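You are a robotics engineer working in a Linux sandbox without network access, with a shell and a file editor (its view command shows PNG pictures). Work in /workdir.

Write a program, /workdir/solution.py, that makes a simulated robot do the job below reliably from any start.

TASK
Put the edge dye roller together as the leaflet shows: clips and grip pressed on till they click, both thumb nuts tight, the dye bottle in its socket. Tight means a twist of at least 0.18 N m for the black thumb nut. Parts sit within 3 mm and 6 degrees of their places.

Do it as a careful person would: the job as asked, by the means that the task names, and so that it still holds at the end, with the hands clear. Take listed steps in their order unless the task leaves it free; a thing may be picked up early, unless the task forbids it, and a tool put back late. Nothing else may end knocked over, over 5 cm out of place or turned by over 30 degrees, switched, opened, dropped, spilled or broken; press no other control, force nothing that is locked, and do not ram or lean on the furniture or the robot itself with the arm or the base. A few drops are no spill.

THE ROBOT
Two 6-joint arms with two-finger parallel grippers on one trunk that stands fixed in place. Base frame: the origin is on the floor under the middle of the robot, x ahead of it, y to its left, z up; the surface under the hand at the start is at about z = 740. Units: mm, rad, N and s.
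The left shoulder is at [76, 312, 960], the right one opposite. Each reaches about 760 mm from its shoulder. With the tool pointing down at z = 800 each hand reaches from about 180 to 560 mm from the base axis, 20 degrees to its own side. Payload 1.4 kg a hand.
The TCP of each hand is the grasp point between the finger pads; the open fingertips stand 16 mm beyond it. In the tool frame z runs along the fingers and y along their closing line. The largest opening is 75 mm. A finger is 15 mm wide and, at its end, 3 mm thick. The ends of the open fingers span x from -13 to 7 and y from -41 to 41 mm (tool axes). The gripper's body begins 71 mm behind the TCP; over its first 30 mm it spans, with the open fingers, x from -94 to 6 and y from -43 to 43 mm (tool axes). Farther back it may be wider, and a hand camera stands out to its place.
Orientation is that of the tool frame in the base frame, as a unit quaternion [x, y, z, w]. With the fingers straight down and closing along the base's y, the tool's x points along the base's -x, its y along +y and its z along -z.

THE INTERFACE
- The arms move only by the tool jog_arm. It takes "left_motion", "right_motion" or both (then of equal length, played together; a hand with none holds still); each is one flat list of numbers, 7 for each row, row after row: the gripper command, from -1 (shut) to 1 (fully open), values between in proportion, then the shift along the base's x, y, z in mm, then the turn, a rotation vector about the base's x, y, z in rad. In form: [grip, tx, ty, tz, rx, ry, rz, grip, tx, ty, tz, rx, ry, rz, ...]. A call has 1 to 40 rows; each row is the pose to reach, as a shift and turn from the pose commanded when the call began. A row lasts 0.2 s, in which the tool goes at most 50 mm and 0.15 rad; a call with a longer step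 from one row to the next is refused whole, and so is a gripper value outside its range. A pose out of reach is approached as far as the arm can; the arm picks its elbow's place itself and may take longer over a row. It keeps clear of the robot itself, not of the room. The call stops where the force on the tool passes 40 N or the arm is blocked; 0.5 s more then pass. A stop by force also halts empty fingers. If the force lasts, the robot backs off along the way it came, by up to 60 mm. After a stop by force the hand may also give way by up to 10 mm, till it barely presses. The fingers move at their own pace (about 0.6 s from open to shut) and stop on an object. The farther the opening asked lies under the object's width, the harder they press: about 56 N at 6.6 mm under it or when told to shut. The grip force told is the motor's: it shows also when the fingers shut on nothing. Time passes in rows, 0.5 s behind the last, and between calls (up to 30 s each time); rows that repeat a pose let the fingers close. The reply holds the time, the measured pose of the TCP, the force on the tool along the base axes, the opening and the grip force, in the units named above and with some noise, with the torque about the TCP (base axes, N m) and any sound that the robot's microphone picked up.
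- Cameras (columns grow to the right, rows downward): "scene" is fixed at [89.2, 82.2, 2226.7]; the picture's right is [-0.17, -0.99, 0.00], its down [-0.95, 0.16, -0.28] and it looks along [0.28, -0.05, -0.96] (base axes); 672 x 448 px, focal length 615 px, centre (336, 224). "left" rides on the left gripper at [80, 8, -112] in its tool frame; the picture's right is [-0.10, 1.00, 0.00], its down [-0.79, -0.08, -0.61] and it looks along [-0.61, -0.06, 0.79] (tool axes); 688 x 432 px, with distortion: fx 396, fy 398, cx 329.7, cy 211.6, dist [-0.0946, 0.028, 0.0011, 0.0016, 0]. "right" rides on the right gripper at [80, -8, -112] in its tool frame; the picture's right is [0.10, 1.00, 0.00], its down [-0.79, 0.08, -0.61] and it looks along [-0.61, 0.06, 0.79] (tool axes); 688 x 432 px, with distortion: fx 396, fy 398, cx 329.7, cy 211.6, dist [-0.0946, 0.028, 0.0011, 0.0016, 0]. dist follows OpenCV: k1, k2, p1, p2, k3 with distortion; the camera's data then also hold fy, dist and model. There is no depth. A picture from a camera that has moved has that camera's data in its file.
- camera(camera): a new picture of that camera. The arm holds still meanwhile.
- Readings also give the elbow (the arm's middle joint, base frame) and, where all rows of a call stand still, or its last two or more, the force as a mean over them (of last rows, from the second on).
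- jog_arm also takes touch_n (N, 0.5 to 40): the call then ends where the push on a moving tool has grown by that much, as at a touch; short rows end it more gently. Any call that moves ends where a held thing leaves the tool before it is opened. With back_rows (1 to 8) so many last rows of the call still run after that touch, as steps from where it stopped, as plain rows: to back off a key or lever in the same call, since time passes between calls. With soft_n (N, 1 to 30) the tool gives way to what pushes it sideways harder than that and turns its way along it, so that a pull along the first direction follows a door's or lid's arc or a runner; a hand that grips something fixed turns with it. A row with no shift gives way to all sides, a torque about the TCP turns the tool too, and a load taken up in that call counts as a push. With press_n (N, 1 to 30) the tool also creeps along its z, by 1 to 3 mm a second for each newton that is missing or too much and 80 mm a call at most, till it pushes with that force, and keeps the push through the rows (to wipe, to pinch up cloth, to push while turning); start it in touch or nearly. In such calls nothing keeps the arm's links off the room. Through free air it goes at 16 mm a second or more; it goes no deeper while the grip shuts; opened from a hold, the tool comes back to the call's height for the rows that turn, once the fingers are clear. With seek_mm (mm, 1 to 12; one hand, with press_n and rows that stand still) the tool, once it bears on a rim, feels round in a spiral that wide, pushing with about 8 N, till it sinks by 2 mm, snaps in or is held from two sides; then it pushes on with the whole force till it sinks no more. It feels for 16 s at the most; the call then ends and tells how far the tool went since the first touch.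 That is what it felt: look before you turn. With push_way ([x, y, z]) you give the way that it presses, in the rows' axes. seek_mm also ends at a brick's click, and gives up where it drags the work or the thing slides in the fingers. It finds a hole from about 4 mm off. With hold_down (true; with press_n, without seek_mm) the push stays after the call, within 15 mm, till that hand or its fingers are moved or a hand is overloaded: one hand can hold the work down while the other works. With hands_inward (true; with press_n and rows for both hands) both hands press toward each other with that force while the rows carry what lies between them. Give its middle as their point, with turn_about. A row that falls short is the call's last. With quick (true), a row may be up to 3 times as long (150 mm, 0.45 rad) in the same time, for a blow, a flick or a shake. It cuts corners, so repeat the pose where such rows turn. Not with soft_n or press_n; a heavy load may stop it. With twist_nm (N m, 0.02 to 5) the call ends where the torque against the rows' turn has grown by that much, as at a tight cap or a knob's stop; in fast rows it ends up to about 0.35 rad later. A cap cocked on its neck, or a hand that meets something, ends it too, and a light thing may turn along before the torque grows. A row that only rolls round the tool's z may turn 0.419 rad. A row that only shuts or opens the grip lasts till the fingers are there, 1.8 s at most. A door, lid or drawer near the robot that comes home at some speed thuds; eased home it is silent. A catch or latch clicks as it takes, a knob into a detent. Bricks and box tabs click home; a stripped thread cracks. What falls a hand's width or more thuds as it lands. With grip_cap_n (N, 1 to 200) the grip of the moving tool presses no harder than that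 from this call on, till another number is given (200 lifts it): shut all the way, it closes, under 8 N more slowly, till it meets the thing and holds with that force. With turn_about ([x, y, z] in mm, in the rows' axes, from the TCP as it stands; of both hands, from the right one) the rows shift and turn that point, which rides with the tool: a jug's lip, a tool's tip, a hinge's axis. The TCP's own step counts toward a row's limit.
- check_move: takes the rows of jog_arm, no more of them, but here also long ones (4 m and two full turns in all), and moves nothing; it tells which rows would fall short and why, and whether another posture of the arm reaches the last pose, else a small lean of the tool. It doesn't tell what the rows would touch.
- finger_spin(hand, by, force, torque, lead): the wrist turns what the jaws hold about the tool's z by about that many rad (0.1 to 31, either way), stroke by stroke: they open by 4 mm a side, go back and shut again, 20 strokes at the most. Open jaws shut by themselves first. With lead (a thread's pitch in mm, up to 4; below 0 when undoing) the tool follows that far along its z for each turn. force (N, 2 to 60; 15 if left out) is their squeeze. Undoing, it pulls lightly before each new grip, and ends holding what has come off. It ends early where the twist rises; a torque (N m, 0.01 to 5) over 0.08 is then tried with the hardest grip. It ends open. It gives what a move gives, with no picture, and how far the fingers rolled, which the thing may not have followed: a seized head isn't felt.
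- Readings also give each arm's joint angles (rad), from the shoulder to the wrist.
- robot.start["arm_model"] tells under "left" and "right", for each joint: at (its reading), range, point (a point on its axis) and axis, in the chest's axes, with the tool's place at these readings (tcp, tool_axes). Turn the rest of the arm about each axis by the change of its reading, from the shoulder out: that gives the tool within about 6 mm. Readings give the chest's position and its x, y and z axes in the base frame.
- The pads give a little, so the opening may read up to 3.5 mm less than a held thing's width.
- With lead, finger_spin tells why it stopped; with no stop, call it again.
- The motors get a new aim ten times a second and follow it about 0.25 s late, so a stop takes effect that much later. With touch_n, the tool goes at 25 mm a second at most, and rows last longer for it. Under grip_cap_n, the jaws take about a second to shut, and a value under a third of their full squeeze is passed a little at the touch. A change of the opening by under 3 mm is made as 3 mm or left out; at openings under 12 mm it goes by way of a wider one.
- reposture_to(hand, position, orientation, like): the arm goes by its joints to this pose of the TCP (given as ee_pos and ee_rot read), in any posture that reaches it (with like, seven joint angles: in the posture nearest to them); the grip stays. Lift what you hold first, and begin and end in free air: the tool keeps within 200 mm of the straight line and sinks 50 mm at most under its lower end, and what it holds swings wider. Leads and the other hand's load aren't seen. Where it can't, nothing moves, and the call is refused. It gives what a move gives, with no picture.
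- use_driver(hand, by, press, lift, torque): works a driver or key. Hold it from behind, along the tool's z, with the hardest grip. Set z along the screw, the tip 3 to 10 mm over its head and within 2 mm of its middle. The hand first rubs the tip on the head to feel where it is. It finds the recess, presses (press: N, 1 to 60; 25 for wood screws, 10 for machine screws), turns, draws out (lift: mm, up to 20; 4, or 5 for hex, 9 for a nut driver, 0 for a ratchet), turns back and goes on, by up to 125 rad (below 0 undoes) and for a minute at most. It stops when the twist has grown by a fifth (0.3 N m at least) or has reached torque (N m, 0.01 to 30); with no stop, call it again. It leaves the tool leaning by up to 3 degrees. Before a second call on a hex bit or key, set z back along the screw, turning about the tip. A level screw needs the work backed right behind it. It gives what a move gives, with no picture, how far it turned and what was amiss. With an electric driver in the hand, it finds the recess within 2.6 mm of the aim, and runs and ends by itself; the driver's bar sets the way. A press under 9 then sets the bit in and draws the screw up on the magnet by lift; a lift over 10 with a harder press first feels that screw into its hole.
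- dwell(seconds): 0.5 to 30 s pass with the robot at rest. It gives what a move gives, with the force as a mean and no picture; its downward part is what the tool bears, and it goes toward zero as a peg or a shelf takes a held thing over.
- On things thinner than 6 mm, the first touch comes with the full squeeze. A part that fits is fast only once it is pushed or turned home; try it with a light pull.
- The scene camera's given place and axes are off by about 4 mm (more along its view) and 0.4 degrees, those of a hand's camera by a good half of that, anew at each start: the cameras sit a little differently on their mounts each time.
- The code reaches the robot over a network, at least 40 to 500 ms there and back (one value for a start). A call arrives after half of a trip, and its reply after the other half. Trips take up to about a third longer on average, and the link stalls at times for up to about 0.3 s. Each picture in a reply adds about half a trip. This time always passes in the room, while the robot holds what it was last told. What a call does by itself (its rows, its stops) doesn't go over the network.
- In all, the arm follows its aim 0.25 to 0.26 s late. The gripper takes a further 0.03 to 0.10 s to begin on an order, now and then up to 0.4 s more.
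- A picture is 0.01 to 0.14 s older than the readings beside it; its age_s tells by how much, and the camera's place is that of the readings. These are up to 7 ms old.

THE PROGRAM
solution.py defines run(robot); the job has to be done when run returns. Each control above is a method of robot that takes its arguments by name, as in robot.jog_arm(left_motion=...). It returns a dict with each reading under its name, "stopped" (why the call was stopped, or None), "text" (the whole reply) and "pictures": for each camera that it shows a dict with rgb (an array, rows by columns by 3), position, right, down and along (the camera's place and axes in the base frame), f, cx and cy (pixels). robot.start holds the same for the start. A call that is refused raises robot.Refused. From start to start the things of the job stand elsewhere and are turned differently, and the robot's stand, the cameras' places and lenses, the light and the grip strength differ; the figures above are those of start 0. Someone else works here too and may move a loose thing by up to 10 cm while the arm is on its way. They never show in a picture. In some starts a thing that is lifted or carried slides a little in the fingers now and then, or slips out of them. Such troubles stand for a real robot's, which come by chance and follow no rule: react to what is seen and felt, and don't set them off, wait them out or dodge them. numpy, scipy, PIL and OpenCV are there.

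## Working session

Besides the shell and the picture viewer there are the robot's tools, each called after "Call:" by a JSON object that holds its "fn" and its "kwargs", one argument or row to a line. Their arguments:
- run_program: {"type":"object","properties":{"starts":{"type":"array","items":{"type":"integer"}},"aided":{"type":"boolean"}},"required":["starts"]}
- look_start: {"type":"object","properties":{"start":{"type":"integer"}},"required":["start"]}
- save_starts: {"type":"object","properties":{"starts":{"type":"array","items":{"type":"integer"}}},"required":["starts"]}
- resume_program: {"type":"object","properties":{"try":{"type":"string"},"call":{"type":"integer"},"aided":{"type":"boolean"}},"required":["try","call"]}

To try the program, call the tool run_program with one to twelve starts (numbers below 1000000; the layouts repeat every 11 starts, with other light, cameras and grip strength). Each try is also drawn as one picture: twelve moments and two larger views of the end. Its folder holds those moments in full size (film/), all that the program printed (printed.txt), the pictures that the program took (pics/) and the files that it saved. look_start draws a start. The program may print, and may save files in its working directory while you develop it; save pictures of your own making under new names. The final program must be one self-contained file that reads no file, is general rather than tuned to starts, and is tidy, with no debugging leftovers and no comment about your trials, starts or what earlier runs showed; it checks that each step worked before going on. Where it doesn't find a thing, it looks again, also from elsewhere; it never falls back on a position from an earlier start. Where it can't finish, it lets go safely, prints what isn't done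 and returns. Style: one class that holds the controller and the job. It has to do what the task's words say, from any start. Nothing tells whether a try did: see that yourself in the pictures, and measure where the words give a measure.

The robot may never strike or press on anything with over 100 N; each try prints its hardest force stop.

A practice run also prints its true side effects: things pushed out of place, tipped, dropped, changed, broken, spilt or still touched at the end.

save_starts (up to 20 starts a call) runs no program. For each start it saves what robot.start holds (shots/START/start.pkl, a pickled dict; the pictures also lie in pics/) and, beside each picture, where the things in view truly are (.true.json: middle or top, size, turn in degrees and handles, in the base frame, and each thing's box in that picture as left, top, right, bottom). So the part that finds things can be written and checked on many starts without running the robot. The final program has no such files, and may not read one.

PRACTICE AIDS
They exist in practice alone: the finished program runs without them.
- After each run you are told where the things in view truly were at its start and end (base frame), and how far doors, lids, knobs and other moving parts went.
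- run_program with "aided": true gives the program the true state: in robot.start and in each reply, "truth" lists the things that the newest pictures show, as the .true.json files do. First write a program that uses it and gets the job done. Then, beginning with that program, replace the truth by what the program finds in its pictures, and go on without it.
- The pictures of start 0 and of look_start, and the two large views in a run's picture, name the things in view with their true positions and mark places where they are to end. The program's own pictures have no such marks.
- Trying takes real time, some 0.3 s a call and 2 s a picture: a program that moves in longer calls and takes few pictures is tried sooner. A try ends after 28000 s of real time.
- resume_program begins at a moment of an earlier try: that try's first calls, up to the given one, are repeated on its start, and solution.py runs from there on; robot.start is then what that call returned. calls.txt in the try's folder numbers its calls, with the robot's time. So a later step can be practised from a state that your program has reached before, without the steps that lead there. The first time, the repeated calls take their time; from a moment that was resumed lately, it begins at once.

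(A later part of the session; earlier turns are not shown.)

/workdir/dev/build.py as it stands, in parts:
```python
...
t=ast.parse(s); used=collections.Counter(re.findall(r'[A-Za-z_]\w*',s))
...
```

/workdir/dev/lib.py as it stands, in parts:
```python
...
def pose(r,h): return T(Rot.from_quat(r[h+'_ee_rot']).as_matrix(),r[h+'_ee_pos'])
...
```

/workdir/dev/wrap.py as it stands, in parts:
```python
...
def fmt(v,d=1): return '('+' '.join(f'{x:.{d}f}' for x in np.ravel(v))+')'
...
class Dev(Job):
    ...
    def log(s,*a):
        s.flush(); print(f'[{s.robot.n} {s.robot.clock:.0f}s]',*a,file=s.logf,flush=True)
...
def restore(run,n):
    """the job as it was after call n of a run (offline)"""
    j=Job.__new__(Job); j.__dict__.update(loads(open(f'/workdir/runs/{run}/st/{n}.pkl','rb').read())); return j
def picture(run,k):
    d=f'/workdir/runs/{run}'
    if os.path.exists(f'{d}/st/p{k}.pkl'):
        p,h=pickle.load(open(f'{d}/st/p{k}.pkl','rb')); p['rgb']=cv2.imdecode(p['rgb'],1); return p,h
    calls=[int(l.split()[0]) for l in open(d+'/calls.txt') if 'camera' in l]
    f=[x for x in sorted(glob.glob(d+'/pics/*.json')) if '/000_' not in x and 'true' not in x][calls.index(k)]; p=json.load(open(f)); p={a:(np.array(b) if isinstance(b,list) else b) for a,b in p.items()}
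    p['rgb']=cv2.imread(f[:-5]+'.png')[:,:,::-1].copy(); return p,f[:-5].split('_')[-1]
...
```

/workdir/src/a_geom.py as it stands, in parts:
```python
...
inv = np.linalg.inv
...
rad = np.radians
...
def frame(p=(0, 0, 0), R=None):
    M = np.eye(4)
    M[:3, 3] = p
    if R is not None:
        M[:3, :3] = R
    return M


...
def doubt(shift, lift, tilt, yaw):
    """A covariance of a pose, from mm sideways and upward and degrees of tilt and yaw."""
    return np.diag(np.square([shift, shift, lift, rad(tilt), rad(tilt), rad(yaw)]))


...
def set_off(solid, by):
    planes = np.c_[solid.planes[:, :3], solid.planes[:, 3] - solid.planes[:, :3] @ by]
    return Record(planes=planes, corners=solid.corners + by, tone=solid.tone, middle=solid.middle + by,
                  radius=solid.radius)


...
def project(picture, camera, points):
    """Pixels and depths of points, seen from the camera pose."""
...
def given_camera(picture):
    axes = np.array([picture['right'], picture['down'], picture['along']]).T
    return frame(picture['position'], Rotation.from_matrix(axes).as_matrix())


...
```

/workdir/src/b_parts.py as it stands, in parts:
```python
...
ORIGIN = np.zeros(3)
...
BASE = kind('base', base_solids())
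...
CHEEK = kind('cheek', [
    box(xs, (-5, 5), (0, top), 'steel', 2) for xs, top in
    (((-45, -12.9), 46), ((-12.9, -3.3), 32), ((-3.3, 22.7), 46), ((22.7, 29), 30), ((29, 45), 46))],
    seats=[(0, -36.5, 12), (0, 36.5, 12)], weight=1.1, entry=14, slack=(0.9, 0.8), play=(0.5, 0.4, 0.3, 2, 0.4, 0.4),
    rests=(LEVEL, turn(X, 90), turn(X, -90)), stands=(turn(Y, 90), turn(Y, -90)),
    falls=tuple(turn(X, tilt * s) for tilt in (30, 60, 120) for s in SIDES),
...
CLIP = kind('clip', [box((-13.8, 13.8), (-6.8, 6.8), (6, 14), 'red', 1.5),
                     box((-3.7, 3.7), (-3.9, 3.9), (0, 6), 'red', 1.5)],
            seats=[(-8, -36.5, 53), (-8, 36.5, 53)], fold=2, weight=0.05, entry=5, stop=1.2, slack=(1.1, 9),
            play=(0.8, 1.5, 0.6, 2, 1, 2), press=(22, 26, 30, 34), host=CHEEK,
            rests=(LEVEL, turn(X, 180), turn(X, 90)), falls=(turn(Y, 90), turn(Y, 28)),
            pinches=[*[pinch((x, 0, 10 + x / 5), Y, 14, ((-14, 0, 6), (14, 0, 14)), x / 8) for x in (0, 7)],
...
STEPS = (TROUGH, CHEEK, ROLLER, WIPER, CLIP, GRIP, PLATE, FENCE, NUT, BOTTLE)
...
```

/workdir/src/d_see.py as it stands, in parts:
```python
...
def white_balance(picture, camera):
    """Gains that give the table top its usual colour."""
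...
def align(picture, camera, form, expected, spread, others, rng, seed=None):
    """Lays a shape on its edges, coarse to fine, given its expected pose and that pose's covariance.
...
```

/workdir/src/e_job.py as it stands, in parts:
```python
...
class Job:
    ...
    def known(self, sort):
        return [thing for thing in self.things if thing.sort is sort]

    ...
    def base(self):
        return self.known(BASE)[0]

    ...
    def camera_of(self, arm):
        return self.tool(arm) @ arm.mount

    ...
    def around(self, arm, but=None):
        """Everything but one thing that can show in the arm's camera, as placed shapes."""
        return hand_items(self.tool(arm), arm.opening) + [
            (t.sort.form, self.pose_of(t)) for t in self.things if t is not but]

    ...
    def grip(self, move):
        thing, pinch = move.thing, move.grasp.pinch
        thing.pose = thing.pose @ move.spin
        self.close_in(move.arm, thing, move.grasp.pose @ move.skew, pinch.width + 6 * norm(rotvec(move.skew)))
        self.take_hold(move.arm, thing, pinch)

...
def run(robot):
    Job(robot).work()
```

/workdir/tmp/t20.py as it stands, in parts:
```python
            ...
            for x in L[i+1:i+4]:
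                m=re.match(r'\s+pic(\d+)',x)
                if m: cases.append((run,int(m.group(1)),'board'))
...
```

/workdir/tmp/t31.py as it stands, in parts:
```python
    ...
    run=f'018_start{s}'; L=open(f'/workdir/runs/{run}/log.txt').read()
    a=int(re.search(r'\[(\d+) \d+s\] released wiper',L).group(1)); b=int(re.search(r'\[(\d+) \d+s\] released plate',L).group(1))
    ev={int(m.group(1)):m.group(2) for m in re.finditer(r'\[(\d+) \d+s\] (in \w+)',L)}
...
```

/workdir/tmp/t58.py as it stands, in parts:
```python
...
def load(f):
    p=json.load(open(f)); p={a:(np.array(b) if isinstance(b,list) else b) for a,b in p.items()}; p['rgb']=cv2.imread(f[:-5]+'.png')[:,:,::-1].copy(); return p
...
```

View /workdir/tmp/a.png

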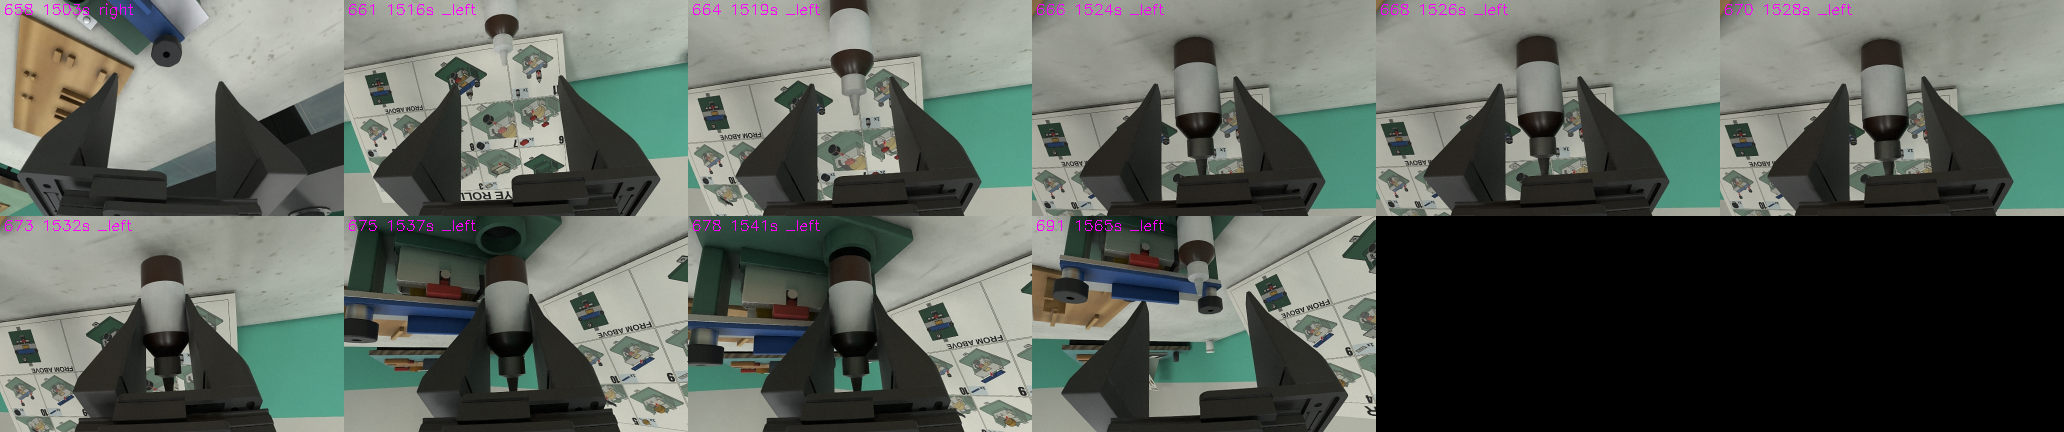

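```bash
cd /workdir; cat tmp/t59.py | head -40; echo ------; cat tmp/t56.py | head -40; echo -----; cat src/d_see.py | grep -n "^def "; grep -n "^def " src/a_geom.py; sed -n 303,444p src/e_job.py
```

```text
exec(open('/workdir/dev/wrap.py').read())
import re
rows=[]
for f in sorted(glob.glob('/workdir/runs/01[89]_start*/log.txt')+glob.glob('/workdir/runs/020_start*/log.txt')):
    run=f.split('/')[-2]; L=open(f).read()
    for blk in re.findall(r'PICK clip[^\n]*seat [01].*?(?=\] == )',L,re.S):
        pr=re.findall(r'\[(\d+) \d+s\] press clip (\d)',blk)
        if not pr or len(pr)>3 or 'MISHAP' in blk: continue
        seat=int(pr[0][1]); ys=[]
        for k in [int(pr[0][0])-1]+[int(p[0]) for p in pr]:
            j=restore(run,k); arm=[a for a in j.arms if a.load][0] if any(a.load for a in j.arms) else arm
            t=arm.load or t; ys.append(j.before_seat(t,seat)[1][1] if arm.load else np.nan)
            if len(ys)==1: to=unit((arm.shoulder-j.tool(arm)[:3,3])*(1,1,0)); z=j.tool(arm)[:3,2]; name=arm.name; w=arm.width
        k=int(pr[-1][0]); m=re.findall(r'press clip \d \(\S+ (\S+)',blk); ys[-1]=float(m[-1])
        # later sightings
        j=restore(run,k+1); later=[float(x) for x in ()]
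        rows.append((to[1],ys[0],ys[-1]-ys[0],z[0],len(pr),w)); print(run[-3:],name[0],seat,f'to {to[1]:.2f} lean {z[0]:.2f} w {w:.0f}',np.round(ys,1),file=open('/workdir/tmp/ok.txt','a'))
R=np.array(rows); R=R[np.argsort(R[:,0])]
for part in np.array_split(R,6): print(len(part),'to_y %.2f before %.2f creep %.2f sd %.2f lean %.2f'%(part[:,0].mean(),part[:,1].mean(),part[:,2].mean(),part[:,2].std(),part[:,3].mean()))
A=np.c_[R[:,0],R[:,0]*R[:,3]]; c=np.linalg.lstsq(A,R[:,2],rcond=None)[0]; print(c,(R[:,2]-A@c).std(),R[:,2].std())
------
import re,glob
for f in sorted(glob.glob('/workdir/runs/0{}_start*/log.txt'.format('1[89]'))+glob.glob('/workdir/runs/020_start*/log.txt')):
    L=open(f).read()
    for blk in re.findall(r'PICK clip[^\n]*seat [01].*?(?=\] == )',L,re.S):
        h=blk.split('\n')[0]; m=re.search(r'(left|right) seat (\d) cost \S+ w (\d+).*-> z \((.*?)\)',h)
        pr=re.findall(r'press clip \d \((.*?)\)\((.*?)\) (\d+)',blk); n=len(re.findall('lined up',blk))
        if len(pr)>2 or n>1 or 'MISHAP' in blk: print(f[14:26],m.group(1)[0],'seat',m.group(2),'w',m.group(3),'z',m.group(4),'rounds',n,[(p[2],p[0],p[1]) for p in (pr[:1]+pr[-1:])],len(pr),'MISHAP' in blk)
        else: print(f[14:26],m.group(1)[0],'seat',m.group(2),'w',m.group(3),'z',m.group(4),'ok',len(pr),pr[-1][0],pr[-1][1],file=open('/workdir/tmp/ok.txt','a'))
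-----
8:def on_level(picture, camera, pixels, height):
13:def white_balance(picture, camera):
24:def likeness(colours, tones):
36:def colours_inside(picture, line, moved=0.0):
41:def agreement(picture, line, where, strength, moved):
50:def align(picture, camera, form, expected, spread, others, rng, seed=None):
82:def rescaled(picture, scale):
89:def covered(picture, camera, items, grow):
100:def bearing(line):
105:def traced(picture, camera, items, grow):
116:def overlap(form, pose, items):
126:def lift_onto(items, form, pose, way):
131:def credit(picture, camera, item, others, explained):
142:def edge_responses(picture, hidden, pad):
170:def scan(picture, camera, sort, turns, low, high, hiding, ground):
212:def distinct(found, sort, count, apart, turned=np.inf):
224:def fitted_mount(picture, mount, opening, rng):
20:def unit(v):
24:def rot(vector):
28:def turn(axis, degrees):
32:def rotvec(R):
36:def frame(p=(0, 0, 0), R=None):
44:def carry(M, points):
48:def shifted(M, by):
52:def nudged(M, twist):
57:def gap(A, B):
62:def lever(offset):
69:def in_axes(R):
73:def doubt(shift, lift, tilt, yaw):
78:def distance(A, B):
84:def heading(v):
88:def angle(a, b):
92:def swing(a, b):
105:def hull(corners, tone, step=3.0, edges=True):
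123:def box(xs, ys, zs, tone, step=3.0, edges=True):
127:def rod(centre, axis, span, radius, tone, step=3.0, hole=False):
155:def rounded_rim(half_length, half_width, height, radius, tone):
163:def set_off(solid, by):
169:def depth_in(solid, points):
173:def shape(*parts):
197:def first_hits(items, eye, points):
225:def project(picture, camera, points):
239:def sight(picture, camera, pixels):
247:def given_camera(picture):
252:def in_frame(picture, pixels, depth, border=3):
257:def outline(picture, camera, form, pose, scene, border=3):
286:def hue(colours):
292:def edge_marks(picture, line, span, count=5):
318:def support(where, strength, moved, blur):
325:def best_shift(J, where, strength, root, mean, span, rng):
        """Everything but one thing that can show in the arm's camera, as placed shapes."""
        return hand_items(self.tool(arm), arm.opening) + [
            (t.sort.form, self.pose_of(t)) for t in self.things if t is not but]

    def fit_of(self, view, thing, more_doubt, seed=None, form=None):
        rows = self.relative(view.arm, thing)
        spread = rows @ self.spread @ rows.T + rows[:, thing.slot] @ more_doubt @ rows[:, thing.slot].T
        return align(view.picture, self.camera_of(view.arm), form or thing.sort.form, self.pose_of(thing), spread,
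                     self.around(view.arm, thing), self.rng, seed)

    def measure(self, view, thing, seed=None, form=None):
        """Corrects the estimate by a thing's edges; gives how well they agree, 0 if it is out of sight."""
        fit = self.fit_of(view, thing, np.zeros((6, 6)), seed, form)
        thing.agreement = fit.agreement if fit else 0.0
        if thing.agreement > (GONE if thing.arm else SEEN):
            self.fuse(view, thing, fit)
        return thing.agreement

    def search_wider(self, view, thing, more_doubt):
        """Takes a fit that lies farther off than expected, if it is better by the more the farther it lies."""
        fit = self.fit_of(view, thing, more_doubt)
        if fit and fit.agreement > thing.agreement + 0.04 + min(norm(gap(fit.pose, self.pose_of(thing))[:3]), 8) / 100:
            thing.agreement = fit.agreement
            if fit.agreement > SEEN:
                self.loosen(thing, more_doubt)
                self.fuse(view, thing, fit)

    def look(self, arm, *wanted, but=None):
        """Takes a picture, and measures the wanted things after the largest others in it."""
        view = self.snap(arm)
        camera, marks = self.camera_of(arm), []
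        for thing in self.things:
            if thing.arm is None and not any(thing is w for w in (but, *wanted)):
                pixels, depth = project(view.picture, camera, carry(thing.pose, thing.sort.form.corners))
                size = in_frame(view.picture, pixels, depth).mean() * thing.sort.radius / max(depth.mean(), 100)
                if size > 0.08 and depth.mean() < 420:
                    marks.append((size, thing))
        for thing in [t for _, t in sorted(marks, key=lambda m: -m[0])[:3]] + list(wanted):
            self.measure(view, thing)
        return view

    def viewpoints(self, spot, away, side, screens):
        """Free places from which an empty hand sees a spot, at least so far away, as (cost, arm, pose)."""
        heights, points = self.maps()[-1], skin(WIDEST)
        patch = spot + lattice((-12, -12, 0), (12, 12, 0), 12)
        for arm, pitch, roll in product(self.arms, (-15, 0, 12, 24, 36), (-70, -35, 0, 35, 70)):
            R = aimed(heading(spot - arm.shoulder), pitch, roll)
            ray = R @ unit((-0.5, 0, 0.86))
            for back in () if arm.load else range(away, away + 160, 15):
                pose = frame(spot - ray * back - R @ arm.mount[:3, 3], R)
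                placed = carry(pose, points)
                if (placed[:, 2] > np.maximum(height_at(heights, placed) + 12, self.lowest_safe())).all():
                    hidden = (first_hits(screens, spot - ray * back, patch)[0] < 1 - 20 / back).mean()
                    if self.room(arm, pose) > 0.06:
                        yield (back / 60 + abs(ray[2] + 0.8) * 12 + abs(roll - 45 * side) / 25 + 8 * hidden
                               + 1.5 * arm.parked + norm(spot - arm.shoulder) / 100), arm, pose
                        break

    def go_and_look(self, spot, *wanted, away=230, side=0, but=None):
        """Looks at a spot, in a new direction each time that side is another number; None if it can't be seen."""
        choices = list(self.viewpoints(spot, away, side, self.standing(but, *wanted)))
        if not choices:
            return None
        _, arm, pose = min(choices, key=lambda choice: choice[0])
        arm.asked = WIDEST
        self.travel(arm, pose)
        return self.look(arm, *wanted, but=but)

    def lowest_safe(self):
        """How low a hand may go over ground that has not been looked at."""
        return TABLE + 55 if self.known(BOTTLE) and all(map(self.known, FIXTURES)) else CRUISE

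    def floor_at(self, point):
        for thing in self.things:
            if thing.sort in FIXTURES:
                slab = thing.sort.form.solids[0].corners.max(axis=0)
                if (np.abs(carry(inv(thing.pose), point)[:2]) < slab[:2]).all():
                    return TABLE + slab[2]
        return TABLE

    def scenery(self, sort):
        """The placed shapes that a part of a sort cannot be, and those that it may lie on."""
        ground = [t for t in self.things if (t.sort in FIXTURES or t.seat is not None) and sort not in FIXTURES]
        return self.standing(*ground), [(t.sort.form, t.pose) for t in ground]

    def recognise(self, view, sort, spot, reach, hints=()):
        """The best fit of a part that is not known yet within reach of a spot: as hinted, lying flat, or askew."""
        arm, picture, fixture, fallen = view.arm, view.picture, sort in FIXTURES, sort.name in self.hints
        camera, others, (hiding, ground) = self.camera_of(arm), self.around(arm), self.scenery(sort)
        found = scan(picture, camera, sort, stances(sort, 6 if fixture else 15), spot[:2] - reach, spot[:2] + reach,
                     hand_items(self.tool(arm), arm.opening) + hiding, ground)
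        explained = traced(picture, camera, hiding + ground, 4)

        def tried(pose, own_doubt):
            rows = self.riding(pose, arm)
            spread = own_doubt + rows @ self.spread @ rows.T
            fit = align(picture, camera, sort.laden, pose, spread, others, self.rng, pose)
            if not fit or not self.in_range(carry(fit.pose, sort.middle)) or any(
                    norm(carry(fit.pose, sort.middle) - carry(t.pose, sort.middle)) < 0.7 * sort.radius
                    for t in self.known(sort)):
                return []
            item, score = (sort.laden, fit.pose), fit.agreement
            if not fixture:
                score *= credit(picture, camera, item, others, explained) * (1 - 4 * overlap(*item, hiding + ground))
            return [Record(fit=fit, guess=pose, own_doubt=own_doubt, score=score)]

        def best(fits, count):
            return sorted(fits, key=lambda f: -f.fit.agreement)[:0 if fixture else count]

        flat, askew, heights = [], [], self.maps()[-1]
        for _, pose in distinct(found, sort, 3 if fixture else 7 + reach // 20 + 16 * fallen, sort.radius / 2, 25):
            ray = carry(pose, sort.middle) - camera[:3, 3]
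            floor = self.floor_at(carry(pose, sort.middle) + ray * 9 / ray[2])
            flat += tried(shifted(pose, ray * (floor - TABLE) / ray[2]), doubt(6, 0.4, 0.3, 7))
            if fallen and (lift := lift_onto(ground, sort.form, pose, ray / ray[2])):
                askew += tried(shifted(pose, ray * lift / ray[2]), doubt(6, 8, 12, 7))
        for each in best(flat, 3 + reach // 40) + best(askew, 4):
            if height_at(heights, carry(each.fit.pose, sort.form.corners)).max() > TABLE + MARGINS[-1] + 2:
                askew += tried(each.fit.pose, doubt(5, 5, 9, 5))
        askew = [f for f in askew if lowest(sort.form, f.fit.pose) > TABLE - 6]
        hinted = [f for pose in hints for f in tried(pose, doubt(3, 0.9, 1.5, 3))]
        return max(hinted + flat + askew, key=lambda f: f.score - 0.06 * (f.own_doubt[2, 2] > 1), default=None)

    def adopt(self, view, sort, found):
        thing = self.add(sort, found.guess, found.own_doubt + doubt(30, 0, 0, 10))
        self.measure(view, thing, found.fit.pose, sort.laden)
        return thing

    def leads(self, sort):
        """Places where the scene camera shows something like that part, which no known thing accounts for."""
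        if self.overview is None:
            for arm in self.arms:
                self.park(arm)
            picture = self.robot.camera(camera='scene')['pictures']['scene']
            self.overview = dict(picture, levels=picture['rgb'] * white_balance(picture, given_camera(picture)))
        turns = stances(sort, 6 if sort in FIXTURES else 15 if sort.radius > 30 else 45)
        found = scan(self.overview, given_camera(self.overview), sort, turns, *WORK_AREA, *self.scenery(sort))
        spots = [carry(pose, sort.middle) for _, pose in distinct(found, sort, 12, max(30, sort.radius * 0.7))]
        return [spot for spot in spots if self.in_range(spot)][:6]

    def in_range(self, spot):
        return WORK_AREA[0, 0] - 20 < spot[0] and min(norm(spot - arm.shoulder) for arm in self.arms) < 755
```

```bash
cd /workdir; cat > tmp/u5.py <<'E'
exec(open('/workdir/dev/wrap.py').read())
BASES={0:(533,-50),3:(533,-50),4:(533,-50),5:(533,-50),8:(533,-50),1:(483,-200),2:(533,0),6:(533,50),9:(533,50),7:(583,50),10:(483,200)}
rng=np.random.default_rng(0)
def clip_y(run,k,upto):
    s=int(run.split('start')[1]); p,h=picture(run,k); cam=given_camera(p)
    p0=json.load(open(f'/workdir/runs/{run}/pics/000_{h}.json')) if os.path.exists(f'/workdir/runs/{run}/pics/000_{h}.json') else None
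    g=white_balance(p,cam) if p['along'][2]<-.6 else np.ones(3)*1.0/np.percentile(p['rgb'],90)*white_balance(p,cam).mean()*np.percentile(p['rgb'],90)
    p['levels']=(p['rgb']*g).astype('f')
    B=frame((*BASES[s%11],740)); sorts=[t for t in STEPS[:upto]]
    parts=[(t,k2,frame(t.seats[k2][:3,3])) for t in sorts for k2 in range(len(t.seats))]
    forms=[(BASE.form,ORIGIN)]+[(t.form,M[:3,3]) for t,_,M in parts if t in (CHEEK,)]
    whole=Record(solids=[set_off(so,pl) for f,pl in forms for so in f.solids],rows=np.concatenate([f.rows+np.outer((1,0,0,0),pl) for f,pl in forms]),tones=np.concatenate([f.tones for f,_ in forms]),middle=BASE.middle,radius=BASE.radius)
    best=None
    for _ in range(3):
        f=align(p,cam,whole,B if best is None else best.pose,doubt(14,14,3,3) if best is None else doubt(4,4,1,1),[] if best is None else [(t.form,best.pose@M) for t,_,M in parts if t is not CHEEK],rng)
        if f: best=f
    if not best: return None
    B=best.pose; out=[f'base {best.agreement:.2f}']
    for seat in (0,1):
        others=[(BASE.form,B)]+[(t.form,B@M) for t,k2,M in parts if not(t is CLIP and k2==seat)]
        f=align(p,cam,CLIP.form,B@CLIP.seats[seat],np.diag(np.r_[.3,3,.3,rad(1),rad(.5),rad(.5)]**2),others,rng)
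        if f: out.append(f'clip{seat} {f.agreement:.2f} '+fmt((inv(B)@f.pose)[:3,3]-CLIP.seats[seat][:3,3]))
    return ' '.join(out)
for k,u in ((326,6),(328,6),(336,6),(338,6),(371,7),(399,8),(675,9),(678,9),(691,10)): print(k,clip_y('022_start162',k,u))
E
timeout 200 python3 tmp/u5.py
```

```text
326 base 0.20 clip0 0.29 (0.3 8.9 -0.7) clip1 0.14 (-0.1 -0.5 0.0)
328 base 0.55 clip0 0.65 (0.2 -0.2 0.0) clip1 0.62 (0.0 -0.9 0.1)
336 base 0.52 clip0 0.67 (-0.4 0.2 -0.3) clip1 0.70 (-0.4 -0.4 -0.2)
338 base 0.64 clip0 0.65 (0.1 0.2 -0.0) clip1 0.69 (-0.1 -0.3 -0.1)
371 base 0.13 clip0 0.29 (0.0 -1.3 -0.1)
399 base 0.20 clip0 0.16 (-0.0 1.3 -0.1) clip1 0.00 (-0.1 -1.8 0.0)
675 base 0.51 clip1 0.51 (-0.5 3.6 -0.4)
678 base 0.50 clip1 0.56 (-0.5 3.4 -0.6)
691 base 0.49 clip1 0.36 (0.1 -1.4 0.3)
```

```bash
cd /workdir; cat > tmp/u6.py <<'E'
import glob,cv2,numpy as np
d='/workdir/runs/022_start162'
calls=[l.split() for l in open(d+'/calls.txt') if 'camera' in l]
fs=[x for x in sorted(glob.glob(d+'/pics/*.png')) if '/000_' not in x]
ims=[]
W={'359':(230,60),'371':(300,40),'399':(300,0),'675':(110,50),'678':(110,80),'691':(140,10)}
for c,f in zip(calls,fs):
    if c[0] in W:
        x,y=W[c[0]]; im=cv2.imread(f)[y:y+150,x:x+210]; im=cv2.resize(im,None,fx=3,fy=3,interpolation=cv2.INTER_CUBIC); im=(255*(im/255)**.7).astype(np.uint8); cv2.putText(im,c[0],(3,14),0,.5,(255,0,255),1); ims.append(im)
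cv2.imwrite('/workdir/tmp/a.png',np.vstack([np.hstack(ims[:3]),np.hstack(ims[3:])]))
E
python3 tmp/u6.py
```

```text
(no output)
```

View /workdir/tmp/a.png

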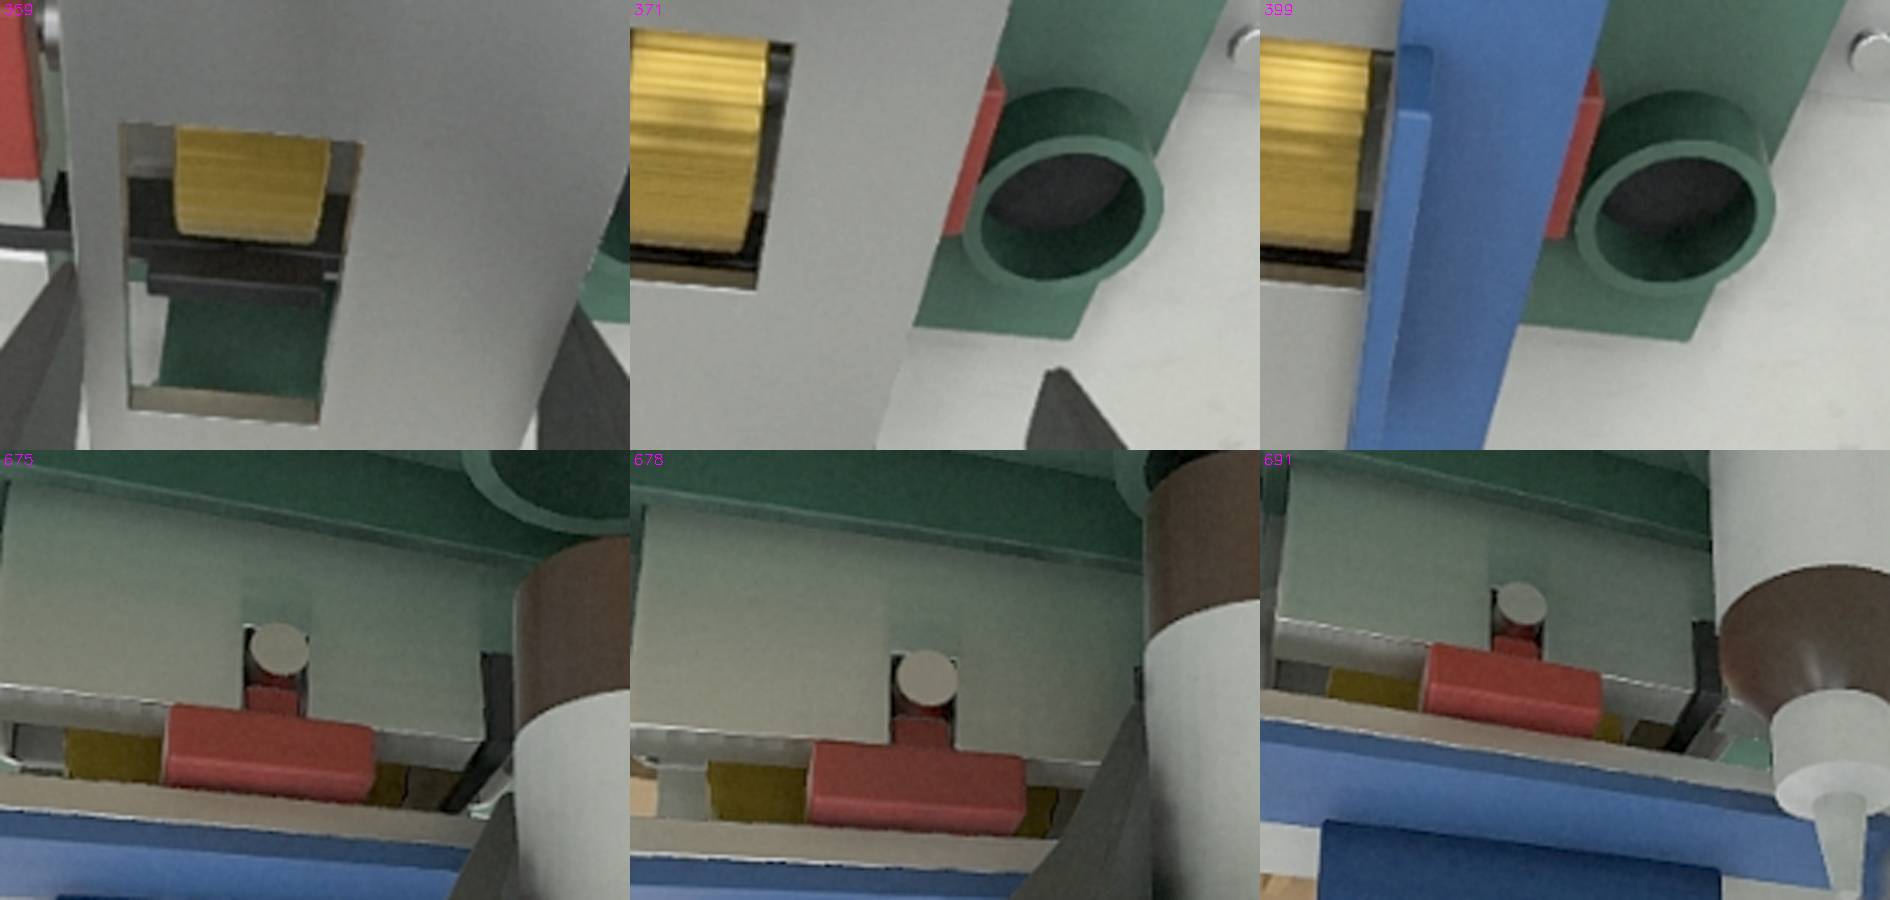

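```bash
cd /workdir; cat > tmp/u7.py <<'E'
import glob,re,collections
C=collections.Counter()
for f in sorted(glob.glob('/workdir/runs/0*/log.txt')):
    if int(f.split('/')[-2][:3])<15: continue
    chore=''
    for l in open(f):
        m=re.search(r'== (.*)',l)
        if m: chore=m.group(1).strip()
        if 'heard' in l and '!!' in l:
            C[(chore,re.search(r'heard[^/]*',l).group(0).strip()[:90])]+=1
for k,v in sorted(C.items()): print(v,k)
E
python3 tmp/u7.py; grep -A32 "PICK plate" runs/020_start143/log.txt | cut -c1-230 | head -50
```

```text
1 ('fit the bottle', 'heard: thud')
8 ('fit the cheek', 'heard: thud')
77 ('fit the clip', 'heard: snap')
38 ('fit the grip', 'heard: snap')
1 ('fit the plate', 'heard: thud')
1 ('fit the roller', 'heard: thud')
1 ('fit the trough', 'heard: thud')
[402 976s] PICK plate (546.7 -423.2 761.3)(0.3 -0.1 -0.3) right seat 0 cost 3.7 w 58 skew (0 0 0) z (0.38 -0.00 -0.92) x (-0.92 -0.01 -0.38) -> z (0.38 -0.00 -0.92) x (-0.92 0.00 -0.38)
       pic404 r roller :0.54(-1.1 0.8 -1.1)0.5 fence:0.62(0.3 -3.8 -0.5)0.6 plate:0.88(0.4 -2.6 0.1)0.1
       pic407 r roller :0.57(-0.5 -0.9 0.1)0.2 fence:0.19(0.0 0.0 0.0)0.0 plate:0.26(0.0 0.0 0.0)0.0 WIDE:0.80(-0.6 2.2 -0.1)0.1
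       pic409 r roller :0.53(0.1 0.5 -0.5)0.2 fence:0.62(0.8 0.9 -1.0)0.2 plate:0.78(-0.5 -0.5 0.5)0.2
       pic411 r roller :0.54(0.1 0.1 0.1)0.1 fence:0.62(0.1 -0.1 -0.1)0.2 plate:0.78(-0.1 -0.1 0.1)0.1
       pic414 r roller :0.49(-0.0 -0.8 1.1)0.1 fence:0.63(0.6 0.7 -0.7)0.2 plate:0.77(-0.2 0.1 0.2)0.3
[414 1001s] held open 57.3 vs plan (0.4 0.1 -0.5)(0.3 0.2 -0.1)
       pic416 r roller:0.00(0.0 0.0 0.0)0.0 wiper:0.45(1.0 -0.5 0.5)0.2 cheek:0.00(0.0 0.0 0.0)0.0 plate:0.79(0.0 0.0 0.0)0.0 base:0.75(-0.4 0.1 0.3)0.0
       pic418 r roller:0.47(-0.2 0.4 0.1)0.1 cheek:0.00(0.0 0.0 0.0)0.0 wiper:0.59(0.0 -0.7 -0.0)0.1 plate:0.79(-0.0 0.0 -0.0)0.1 base:0.73(-0.1 -0.3 0.0)0.1
[418 1011s] lined up plate 0 (0.5 0.1 25.7)(0.1 -0.0 0.2) 0 F (-2.4 -2.0 -3.9) lag (0.1 -0.1 0.4)
[419 1014s] lower plate 0 (1.7 0.4 23.6)(-0.0 -0.3 -0.1) F (-3.2 -1.2 -2.5) lag (1.6 0.4 3.1)
[420 1016s] lower plate 0 (2.0 0.6 19.6)(-0.0 -0.3 -0.1) F (-0.7 1.6 -3.0) lag (1.9 0.7 1.1)
[421 1018s] lower plate 0 (1.8 1.3 19.4)(0.2 -0.4 -0.0) F (0.7 -0.3 -1.3) lag (1.6 1.3 5.1)
[422 1022s] peck plate 0 (-1.7 -0.8 13.1)(-0.3 0.8 -0.3) [-0.5  0.   0. ] 2.0 F (1.1 0.3 -2.7) lag (4.4 2.1 3.8)
[423 1025s] lower plate 0 (-1.7 -0.6 5.1)(-0.1 0.1 -0.1) F (-0.4 0.1 -3.8) lag (1.1 0.9 -1.0)
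[424 1028s] lower plate 0 (-0.2 0.6 2.4)(0.2 -0.3 -0.1) F (-3.4 -2.3 -1.9) lag (2.6 2.1 4.5)
[425 1030s] lower plate 0 (0.3 1.0 2.1)(0.3 -0.4 -0.0) F (-1.1 -0.4 -1.5) lag (3.0 2.4 7.0)
[426 1033s] in plate 0 (0.2 1.1 2.4)(-0.1 0.1 -0.0) 2 F (-2.0 -0.9 -3.0) lag (1.3 0.9 2.9)
       pic432 r roller:0.45(-1.1 0.9 0.3)0.2 cheek:0.00(0.0 0.0 0.0)0.0 wiper:0.45(-0.1 -0.1 -0.4)0.3 base:0.75(0.4 -0.3 -0.3)0.1 plate:0.83(-0.1 -0.3 -1.8)0.3
[432 1043s] released plate 0 (0.3 0.6 0.8)(-0.3 -0.0 0.0) 0.83 0.83 [0.6 0.6 0.5]
       plate:0.83(0.6 0.6 0.3)0.1
[432 1043s] == fit the fence
[432 1043s] PICK fence (546.6 -499.8 761.0)(0.2 -0.4 -1.1) right seat 0 cost 1.7 w 5 skew (0 0 0) z (0.39 -0.02 -0.92) x (-0.92 -0.01 -0.39) -> z (0.38 -0.00 -0.92) x (-0.92 0.00 -0.38)
       pic434 r roller :0.82(-0.7 -2.6 -0.2)0.1 fence:0.77(-0.9 1.6 0.3)0.3
       pic437 r roller :0.78(-0.3 0.5 0.3)0.1 fence:0.63(0.1 0.4 0.1)0.1
       pic439 r roller :0.75(-0.8 0.0 -0.5)0.1 fence:0.61(-0.2 0.1 0.1)0.1
       pic442 r roller :0.74(0.0 0.1 0.3)0.0 fence:0.60(0.3 0.1 0.1)0.1
       pic445 r roller :0.76(-0.1 -1.0 0.1)0.0 fence:0.65(0.2 -0.0 0.1)0.3
[445 1067s] held open 4.0 vs plan (-0.7 0.0 -0.2)(0.1 0.3 0.0)
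       pic447 r plate:0.82(-0.4 0.8 -0.2)0.2 roller:0.47(-0.4 0.7 0.5)0.8 wiper:0.57(-0.4 0.3 -0.2)2.3 fence:0.68(0.2 -0.0 -0.1)0.2 base:0.79(0.1 -0.0 -0.2)0.0
       pic450 r plate:0.77(-0.0 -1.1 0.1)0.1 roller:0.56(-0.2 -0.1 0.1)0.1 cheek:0.00(0.0 0.0 0.0)0.0 fence:0.69(-0.0 -0.0 -0.0)0.1 base:0.77(0.4 -0.1 -0.3)0.0
       pic452 r plate:0.76(-0.2 -0.0 0.1)0.1 roller:0.50(-0.2 -0.0 0.2)0.1 wiper:0.60(0.2 0.0 0.0)0.2 fence:0.69(0.1 0.0 -0.0)0.1 base:0.77(0.2 -0.1 -0.2)0.0
[452 1082s] lined up fence 0 (-0.5 0.1 20.7)(-0.0 -0.1 0.1) 1 F (-5.4 -1.8 -1.8) lag (-0.5 0.4 0.3)
```

```bash
cd /workdir; cat > tmp/u8.py <<'E'
exec(open('/workdir/dev/wrap.py').read())
import re
def outer(run,k):
    j=restore(run,k); p,h=picture(run,k); arm=[a for a in j.arms if a.name==h][0]
    cam=inv(j.base.pose)@j.camera_of(arm); c=p['rgb'].astype(float)
    red=(c[...,0]>1.7*c[...,1]+8)&(c[...,0]>1.7*c[...,2]+8)
    ys=np.arange(28,52,.1); xs=np.arange(-17,2,1.)
    P=np.array([(x,y,66.6) for y in ys for x in xs]); px,_=project(p,cam,P); px=np.round(px).astype(int)
    ok=(px[:,0]>=0)&(px[:,0]<688)&(px[:,1]>=0)&(px[:,1]<432); v=np.zeros(len(P)); v[ok]=red[px[ok,1],px[ok,0]]
    prof=v.reshape(len(ys),-1).mean(1)>.5
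    return (f'{ys[prof].min():.1f}..{ys[prof].max():.1f} cam y {cam[1,3]:.0f}' if prof.any() else 'none')
for f in sorted(glob.glob('/workdir/runs/01[589]_start*/log.txt')+glob.glob('/workdir/runs/020_start*/log.txt')):
    run=f.split('/')[-2]; L=open(f).read()
    m=re.findall(r'\[(\d+) \d+s\] released plate',L); n=re.findall(r'\[(\d+) \d+s\] released fence',L); i=re.findall(r'\] in plate 0 (\(.*?\)).*?lag (\(.*?\))',L)
    if not m: continue
    try: print(run,outer(run,int(m[-1])),'|',outer(run,int(n[-1])) if n else '',i[-1])
    except Exception as e: print(run,'err',repr(e)[:60])
E
timeout 300 python3 tmp/u8.py
```

```text
015_start110 43.4..43.5 cam y -0 | none ('(0.2 0.1 3.1)', '(1.7 0.8 2.8)')
015_start111 41.7..44.0 cam y 5 | 42.4..44.1 cam y 10 ('(-0.5 0.8 0.5)', '(0.3 0.7 2.0)')
015_start112 none | none ('(0.3 1.4 4.5)', '(1.5 1.0 3.5)')
015_start115 43.2..44.9 cam y 4 | 43.2..44.4 cam y 5 ('(0.6 1.2 2.3)', '(1.2 0.9 2.5)')
015_start117 none | none ('(1.0 0.5 -0.2)', '(2.1 1.4 4.2)')
015_start118 42.8..43.9 cam y 1 | none ('(0.9 0.4 2.2)', '(1.0 1.5 3.3)')
015_start119 none | none ('(3.3 -0.2 0.7)', '(3.0 0.4 3.4)')
015_start120 none | 42.5..43.7 cam y 27 ('(1.9 1.3 0.8)', '(2.7 0.4 3.4)')
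018_start121 none | none ('(-1.3 1.7 3.5)', '(0.6 1.2 2.9)')
018_start122 41.4..45.4 cam y 6 | 42.2..45.3 cam y 7 ('(-0.5 -0.0 1.0)', '(-0.7 0.2 1.9)')
018_start123 43.4..43.7 cam y 3 | none ('(-1.1 1.2 2.9)', '(2.2 0.6 3.9)')
018_start124 43.2..44.4 cam y 4 | none ('(1.1 0.1 2.6)', '(2.1 -0.5 2.3)')
018_start125 43.0..44.9 cam y 1 | 43.3..44.5 cam y 5 ('(-0.1 0.2 2.9)', '(1.5 -0.1 3.3)')
018_start126 43.5..44.6 cam y 4 | 43.3..44.9 cam y 6 ('(0.7 1.5 2.2)', '(1.4 0.8 2.8)')
018_start127 none | none ('(0.5 1.1 0.8)', '(1.9 1.7 3.5)')
018_start128 none | none ('(1.7 1.4 1.2)', '(1.9 1.4 4.6)')
018_start130 none | none ('(2.4 -0.4 2.0)', '(2.1 0.8 4.6)')
018_start131 none | 41.2..42.9 cam y 23 ('(2.2 -0.1 0.8)', '(2.4 -0.5 3.7)')
019_start132 none | none ('(0.6 0.6 3.3)', '(1.0 0.9 2.6)')
019_start133 41.6..45.9 cam y 3 | 42.6..45.6 cam y 3 ('(1.2 -0.6 1.2)', '(0.2 -0.4 2.1)')
019_start134 none | none ('(1.2 1.6 3.8)', '(1.4 1.0 2.9)')
019_start135 none | none ('(0.3 1.5 2.3)', '(1.2 1.3 2.9)')
019_start136 42.0..43.4 cam y 2 | 42.3..43.3 cam y 7 ('(0.7 -0.2 0.1)', '(0.9 0.8 2.4)')
019_start137 none | none ('(1.0 0.2 2.5)', '(1.3 -0.4 2.6)')
019_start138 none | none ('(1.6 1.3 2.3)', '(1.9 0.7 4.8)')
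019_start140 none | 42.4..43.1 cam y 6 ('(0.8 1.2 1.7)', '(1.5 1.1 3.2)')
019_start141 none | none ('(1.9 0.6 0.6)', '(2.7 1.2 4.2)')
019_start142 42.9..43.4 cam y 21 | 41.8..44.3 cam y 25 ('(2.1 0.5 0.6)', '(2.5 0.0 3.0)')
020_start143 none | none ('(0.2 1.1 2.4)', '(1.3 0.9 2.9)')
020_start144 42.4..46.0 cam y 5 | 43.3..45.9 cam y 6 ('(-0.1 1.1 0.7)', '(-0.6 0.5 1.9)')
020_start145 none | none ('(1.5 1.2 0.8)', '(1.7 0.9 2.8)')
020_start147 none | none ('(1.0 0.9 0.3)', '(1.8 0.4 2.9)')
020_start148 42.5..43.6 cam y 1 | none ('(1.4 -0.4 2.9)', '(1.2 0.6 2.7)')
020_start149 none | none ('(1.7 1.6 1.0)', '(1.7 1.2 3.2)')
020_start150 none | none ('(1.1 1.3 0.4)', '(2.2 0.8 4.4)')
020_start151 43.0..45.2 cam y 3 | 42.8..45.1 cam y 5 ('(-0.3 1.2 2.0)', '(1.0 1.0 3.1)')
020_start152 none | none ('(2.8 0.6 2.4)', '(2.3 0.5 4.2)')
020_start154 43.2..46.0 cam y 1 | 44.3..46.1 cam y 4 ('(1.1 0.5 2.2)', '(1.4 0.2 3.1)')
```

```bash
cd /workdir; cat > tmp/u9.py <<'E'
exec(open('/workdir/dev/wrap.py').read())
import re
rng=np.random.default_rng(0)
def clips(run,k):
    j=restore(run,k); p,h=picture(run,k); arm=[a for a in j.arms if a.name==h][0]
    p['levels']=p['rgb']*np.median(arm.gains,axis=0).astype('f'); cam=j.camera_of(arm); B=j.base.pose; out=[]
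    for t in sorted(j.known(CLIP),key=lambda t:t.seat):
        f=align(p,cam,CLIP.form,B@CLIP.seats[t.seat],np.diag(np.r_[.4,2.5,.3,rad(2),rad(.5),rad(.5)]**2),j.around(arm,t),rng)
        out.append(f'{(inv(B)@f.pose)[1,3]-CLIP.seats[t.seat][1,3]:5.1f}({f.agreement:.1f})' if f and f.agreement>.4 else '    -     ')
    return ' '.join(out)
for f in sorted(glob.glob('/workdir/runs/01[89]_start*/log.txt')+glob.glob('/workdir/runs/020_start*/log.txt')):
    run=f.split('/')[-2]; L=open(f).read()
    m=re.search(r'== centre the wiper(.*?)\] centre wiper',L,re.S)
    if not m: continue
    ks=[int(x) for x in re.findall(r'pic(\d+)',m.group(1))]
    g=re.findall(r'pic(\d+)',re.search(r'PICK grip(.*?)lined up grip',L,re.S).group(1))[-1]
    try: print(run[-3:],'before grip',clips(run,int(g)),'| after',' | '.join(clips(run,k) for k in ks[:2]))
    except Exception as e: print(run,'err',repr(e)[:60])
E
timeout 400 python3 tmp/u9.py
```

```text
132 before grip   0.5(0.7)     -      | after  -0.5(0.7)   0.7(0.7) |  -1.6(0.7)  -0.3(0.7)
133 before grip   0.8(0.7)     -      | after   0.1(0.7)   1.8(0.6) |   2.3(0.7)   1.6(0.7)
134 before grip  -0.5(0.6)     -      | after  -0.4(0.6)  -1.3(0.7) |  -0.4(0.6)  -1.3(0.7)
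135 before grip   0.2(0.7)     -      | after  -0.5(0.7)  -1.1(0.6) |  -0.6(0.7)  -1.1(0.7)
136 before grip   0.6(0.7)     -      | after  -0.3(0.7)  -0.3(0.7) |  -0.6(0.6)  -0.9(0.6)
137 before grip   0.0(0.7)     -      | after  -0.3(0.6)  -1.1(0.6) |  -0.3(0.6)  -1.0(0.6)
138 before grip     -          -      | after   0.3(0.6)   0.2(0.7) |   0.0(0.7)  -0.3(0.6)
140 before grip  -0.0(0.7)     -      | after   0.7(0.6)  -0.0(0.7) |  -0.4(0.6)  -1.0(0.6)
141 before grip   0.2(0.4)     -      | after  -0.5(0.7)  -0.1(0.6) |  -0.4(0.7)  -0.3(0.7)
142 before grip  -0.7(0.6)     -      | after  -1.7(0.6)   0.7(0.7) |  -1.6(0.7)   0.2(0.7)
143 before grip   0.6(0.7)     -      | after   0.3(0.6)  -0.9(0.7) |  -0.4(0.6)  -1.4(0.6)
144 before grip   0.3(0.7)     -      | after   0.1(0.7)   2.2(0.6) |  -0.6(0.6)   2.0(0.6)
145 before grip  -0.0(0.6)     -      | after   0.1(0.5)  -0.5(0.6) |  -0.3(0.6)  -1.2(0.7)
147 before grip   0.9(0.7)     -      | after   1.0(0.6)  -0.7(0.7) |   0.0(0.6)  -1.5(0.6)
148 before grip  -0.1(0.6)     -      | after  -0.6(0.6)  -1.2(0.6) |  -0.6(0.6)  -1.3(0.6)
149 before grip     -          -      | after  -0.0(0.6)   0.2(0.6) |  -1.2(0.6)   1.0(0.6)
150 before grip  -4.6(0.4)     -      | after  -0.3(0.6)  -1.3(0.7) |  -0.4(0.6)  -1.3(0.7)
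151 before grip   0.2(0.6)     -      | after   0.6(0.6)   0.5(0.6) |  -0.4(0.6)   0.1(0.6)
152 before grip  -0.5(0.5)     -      | after   0.3(0.7)  -0.5(0.7) |   0.7(0.7)  -0.6(0.7)
154 before grip   0.2(0.7)     -      | after   0.2(0.6)   2.2(0.7) |  -0.6(0.7)   1.8(0.6)
```

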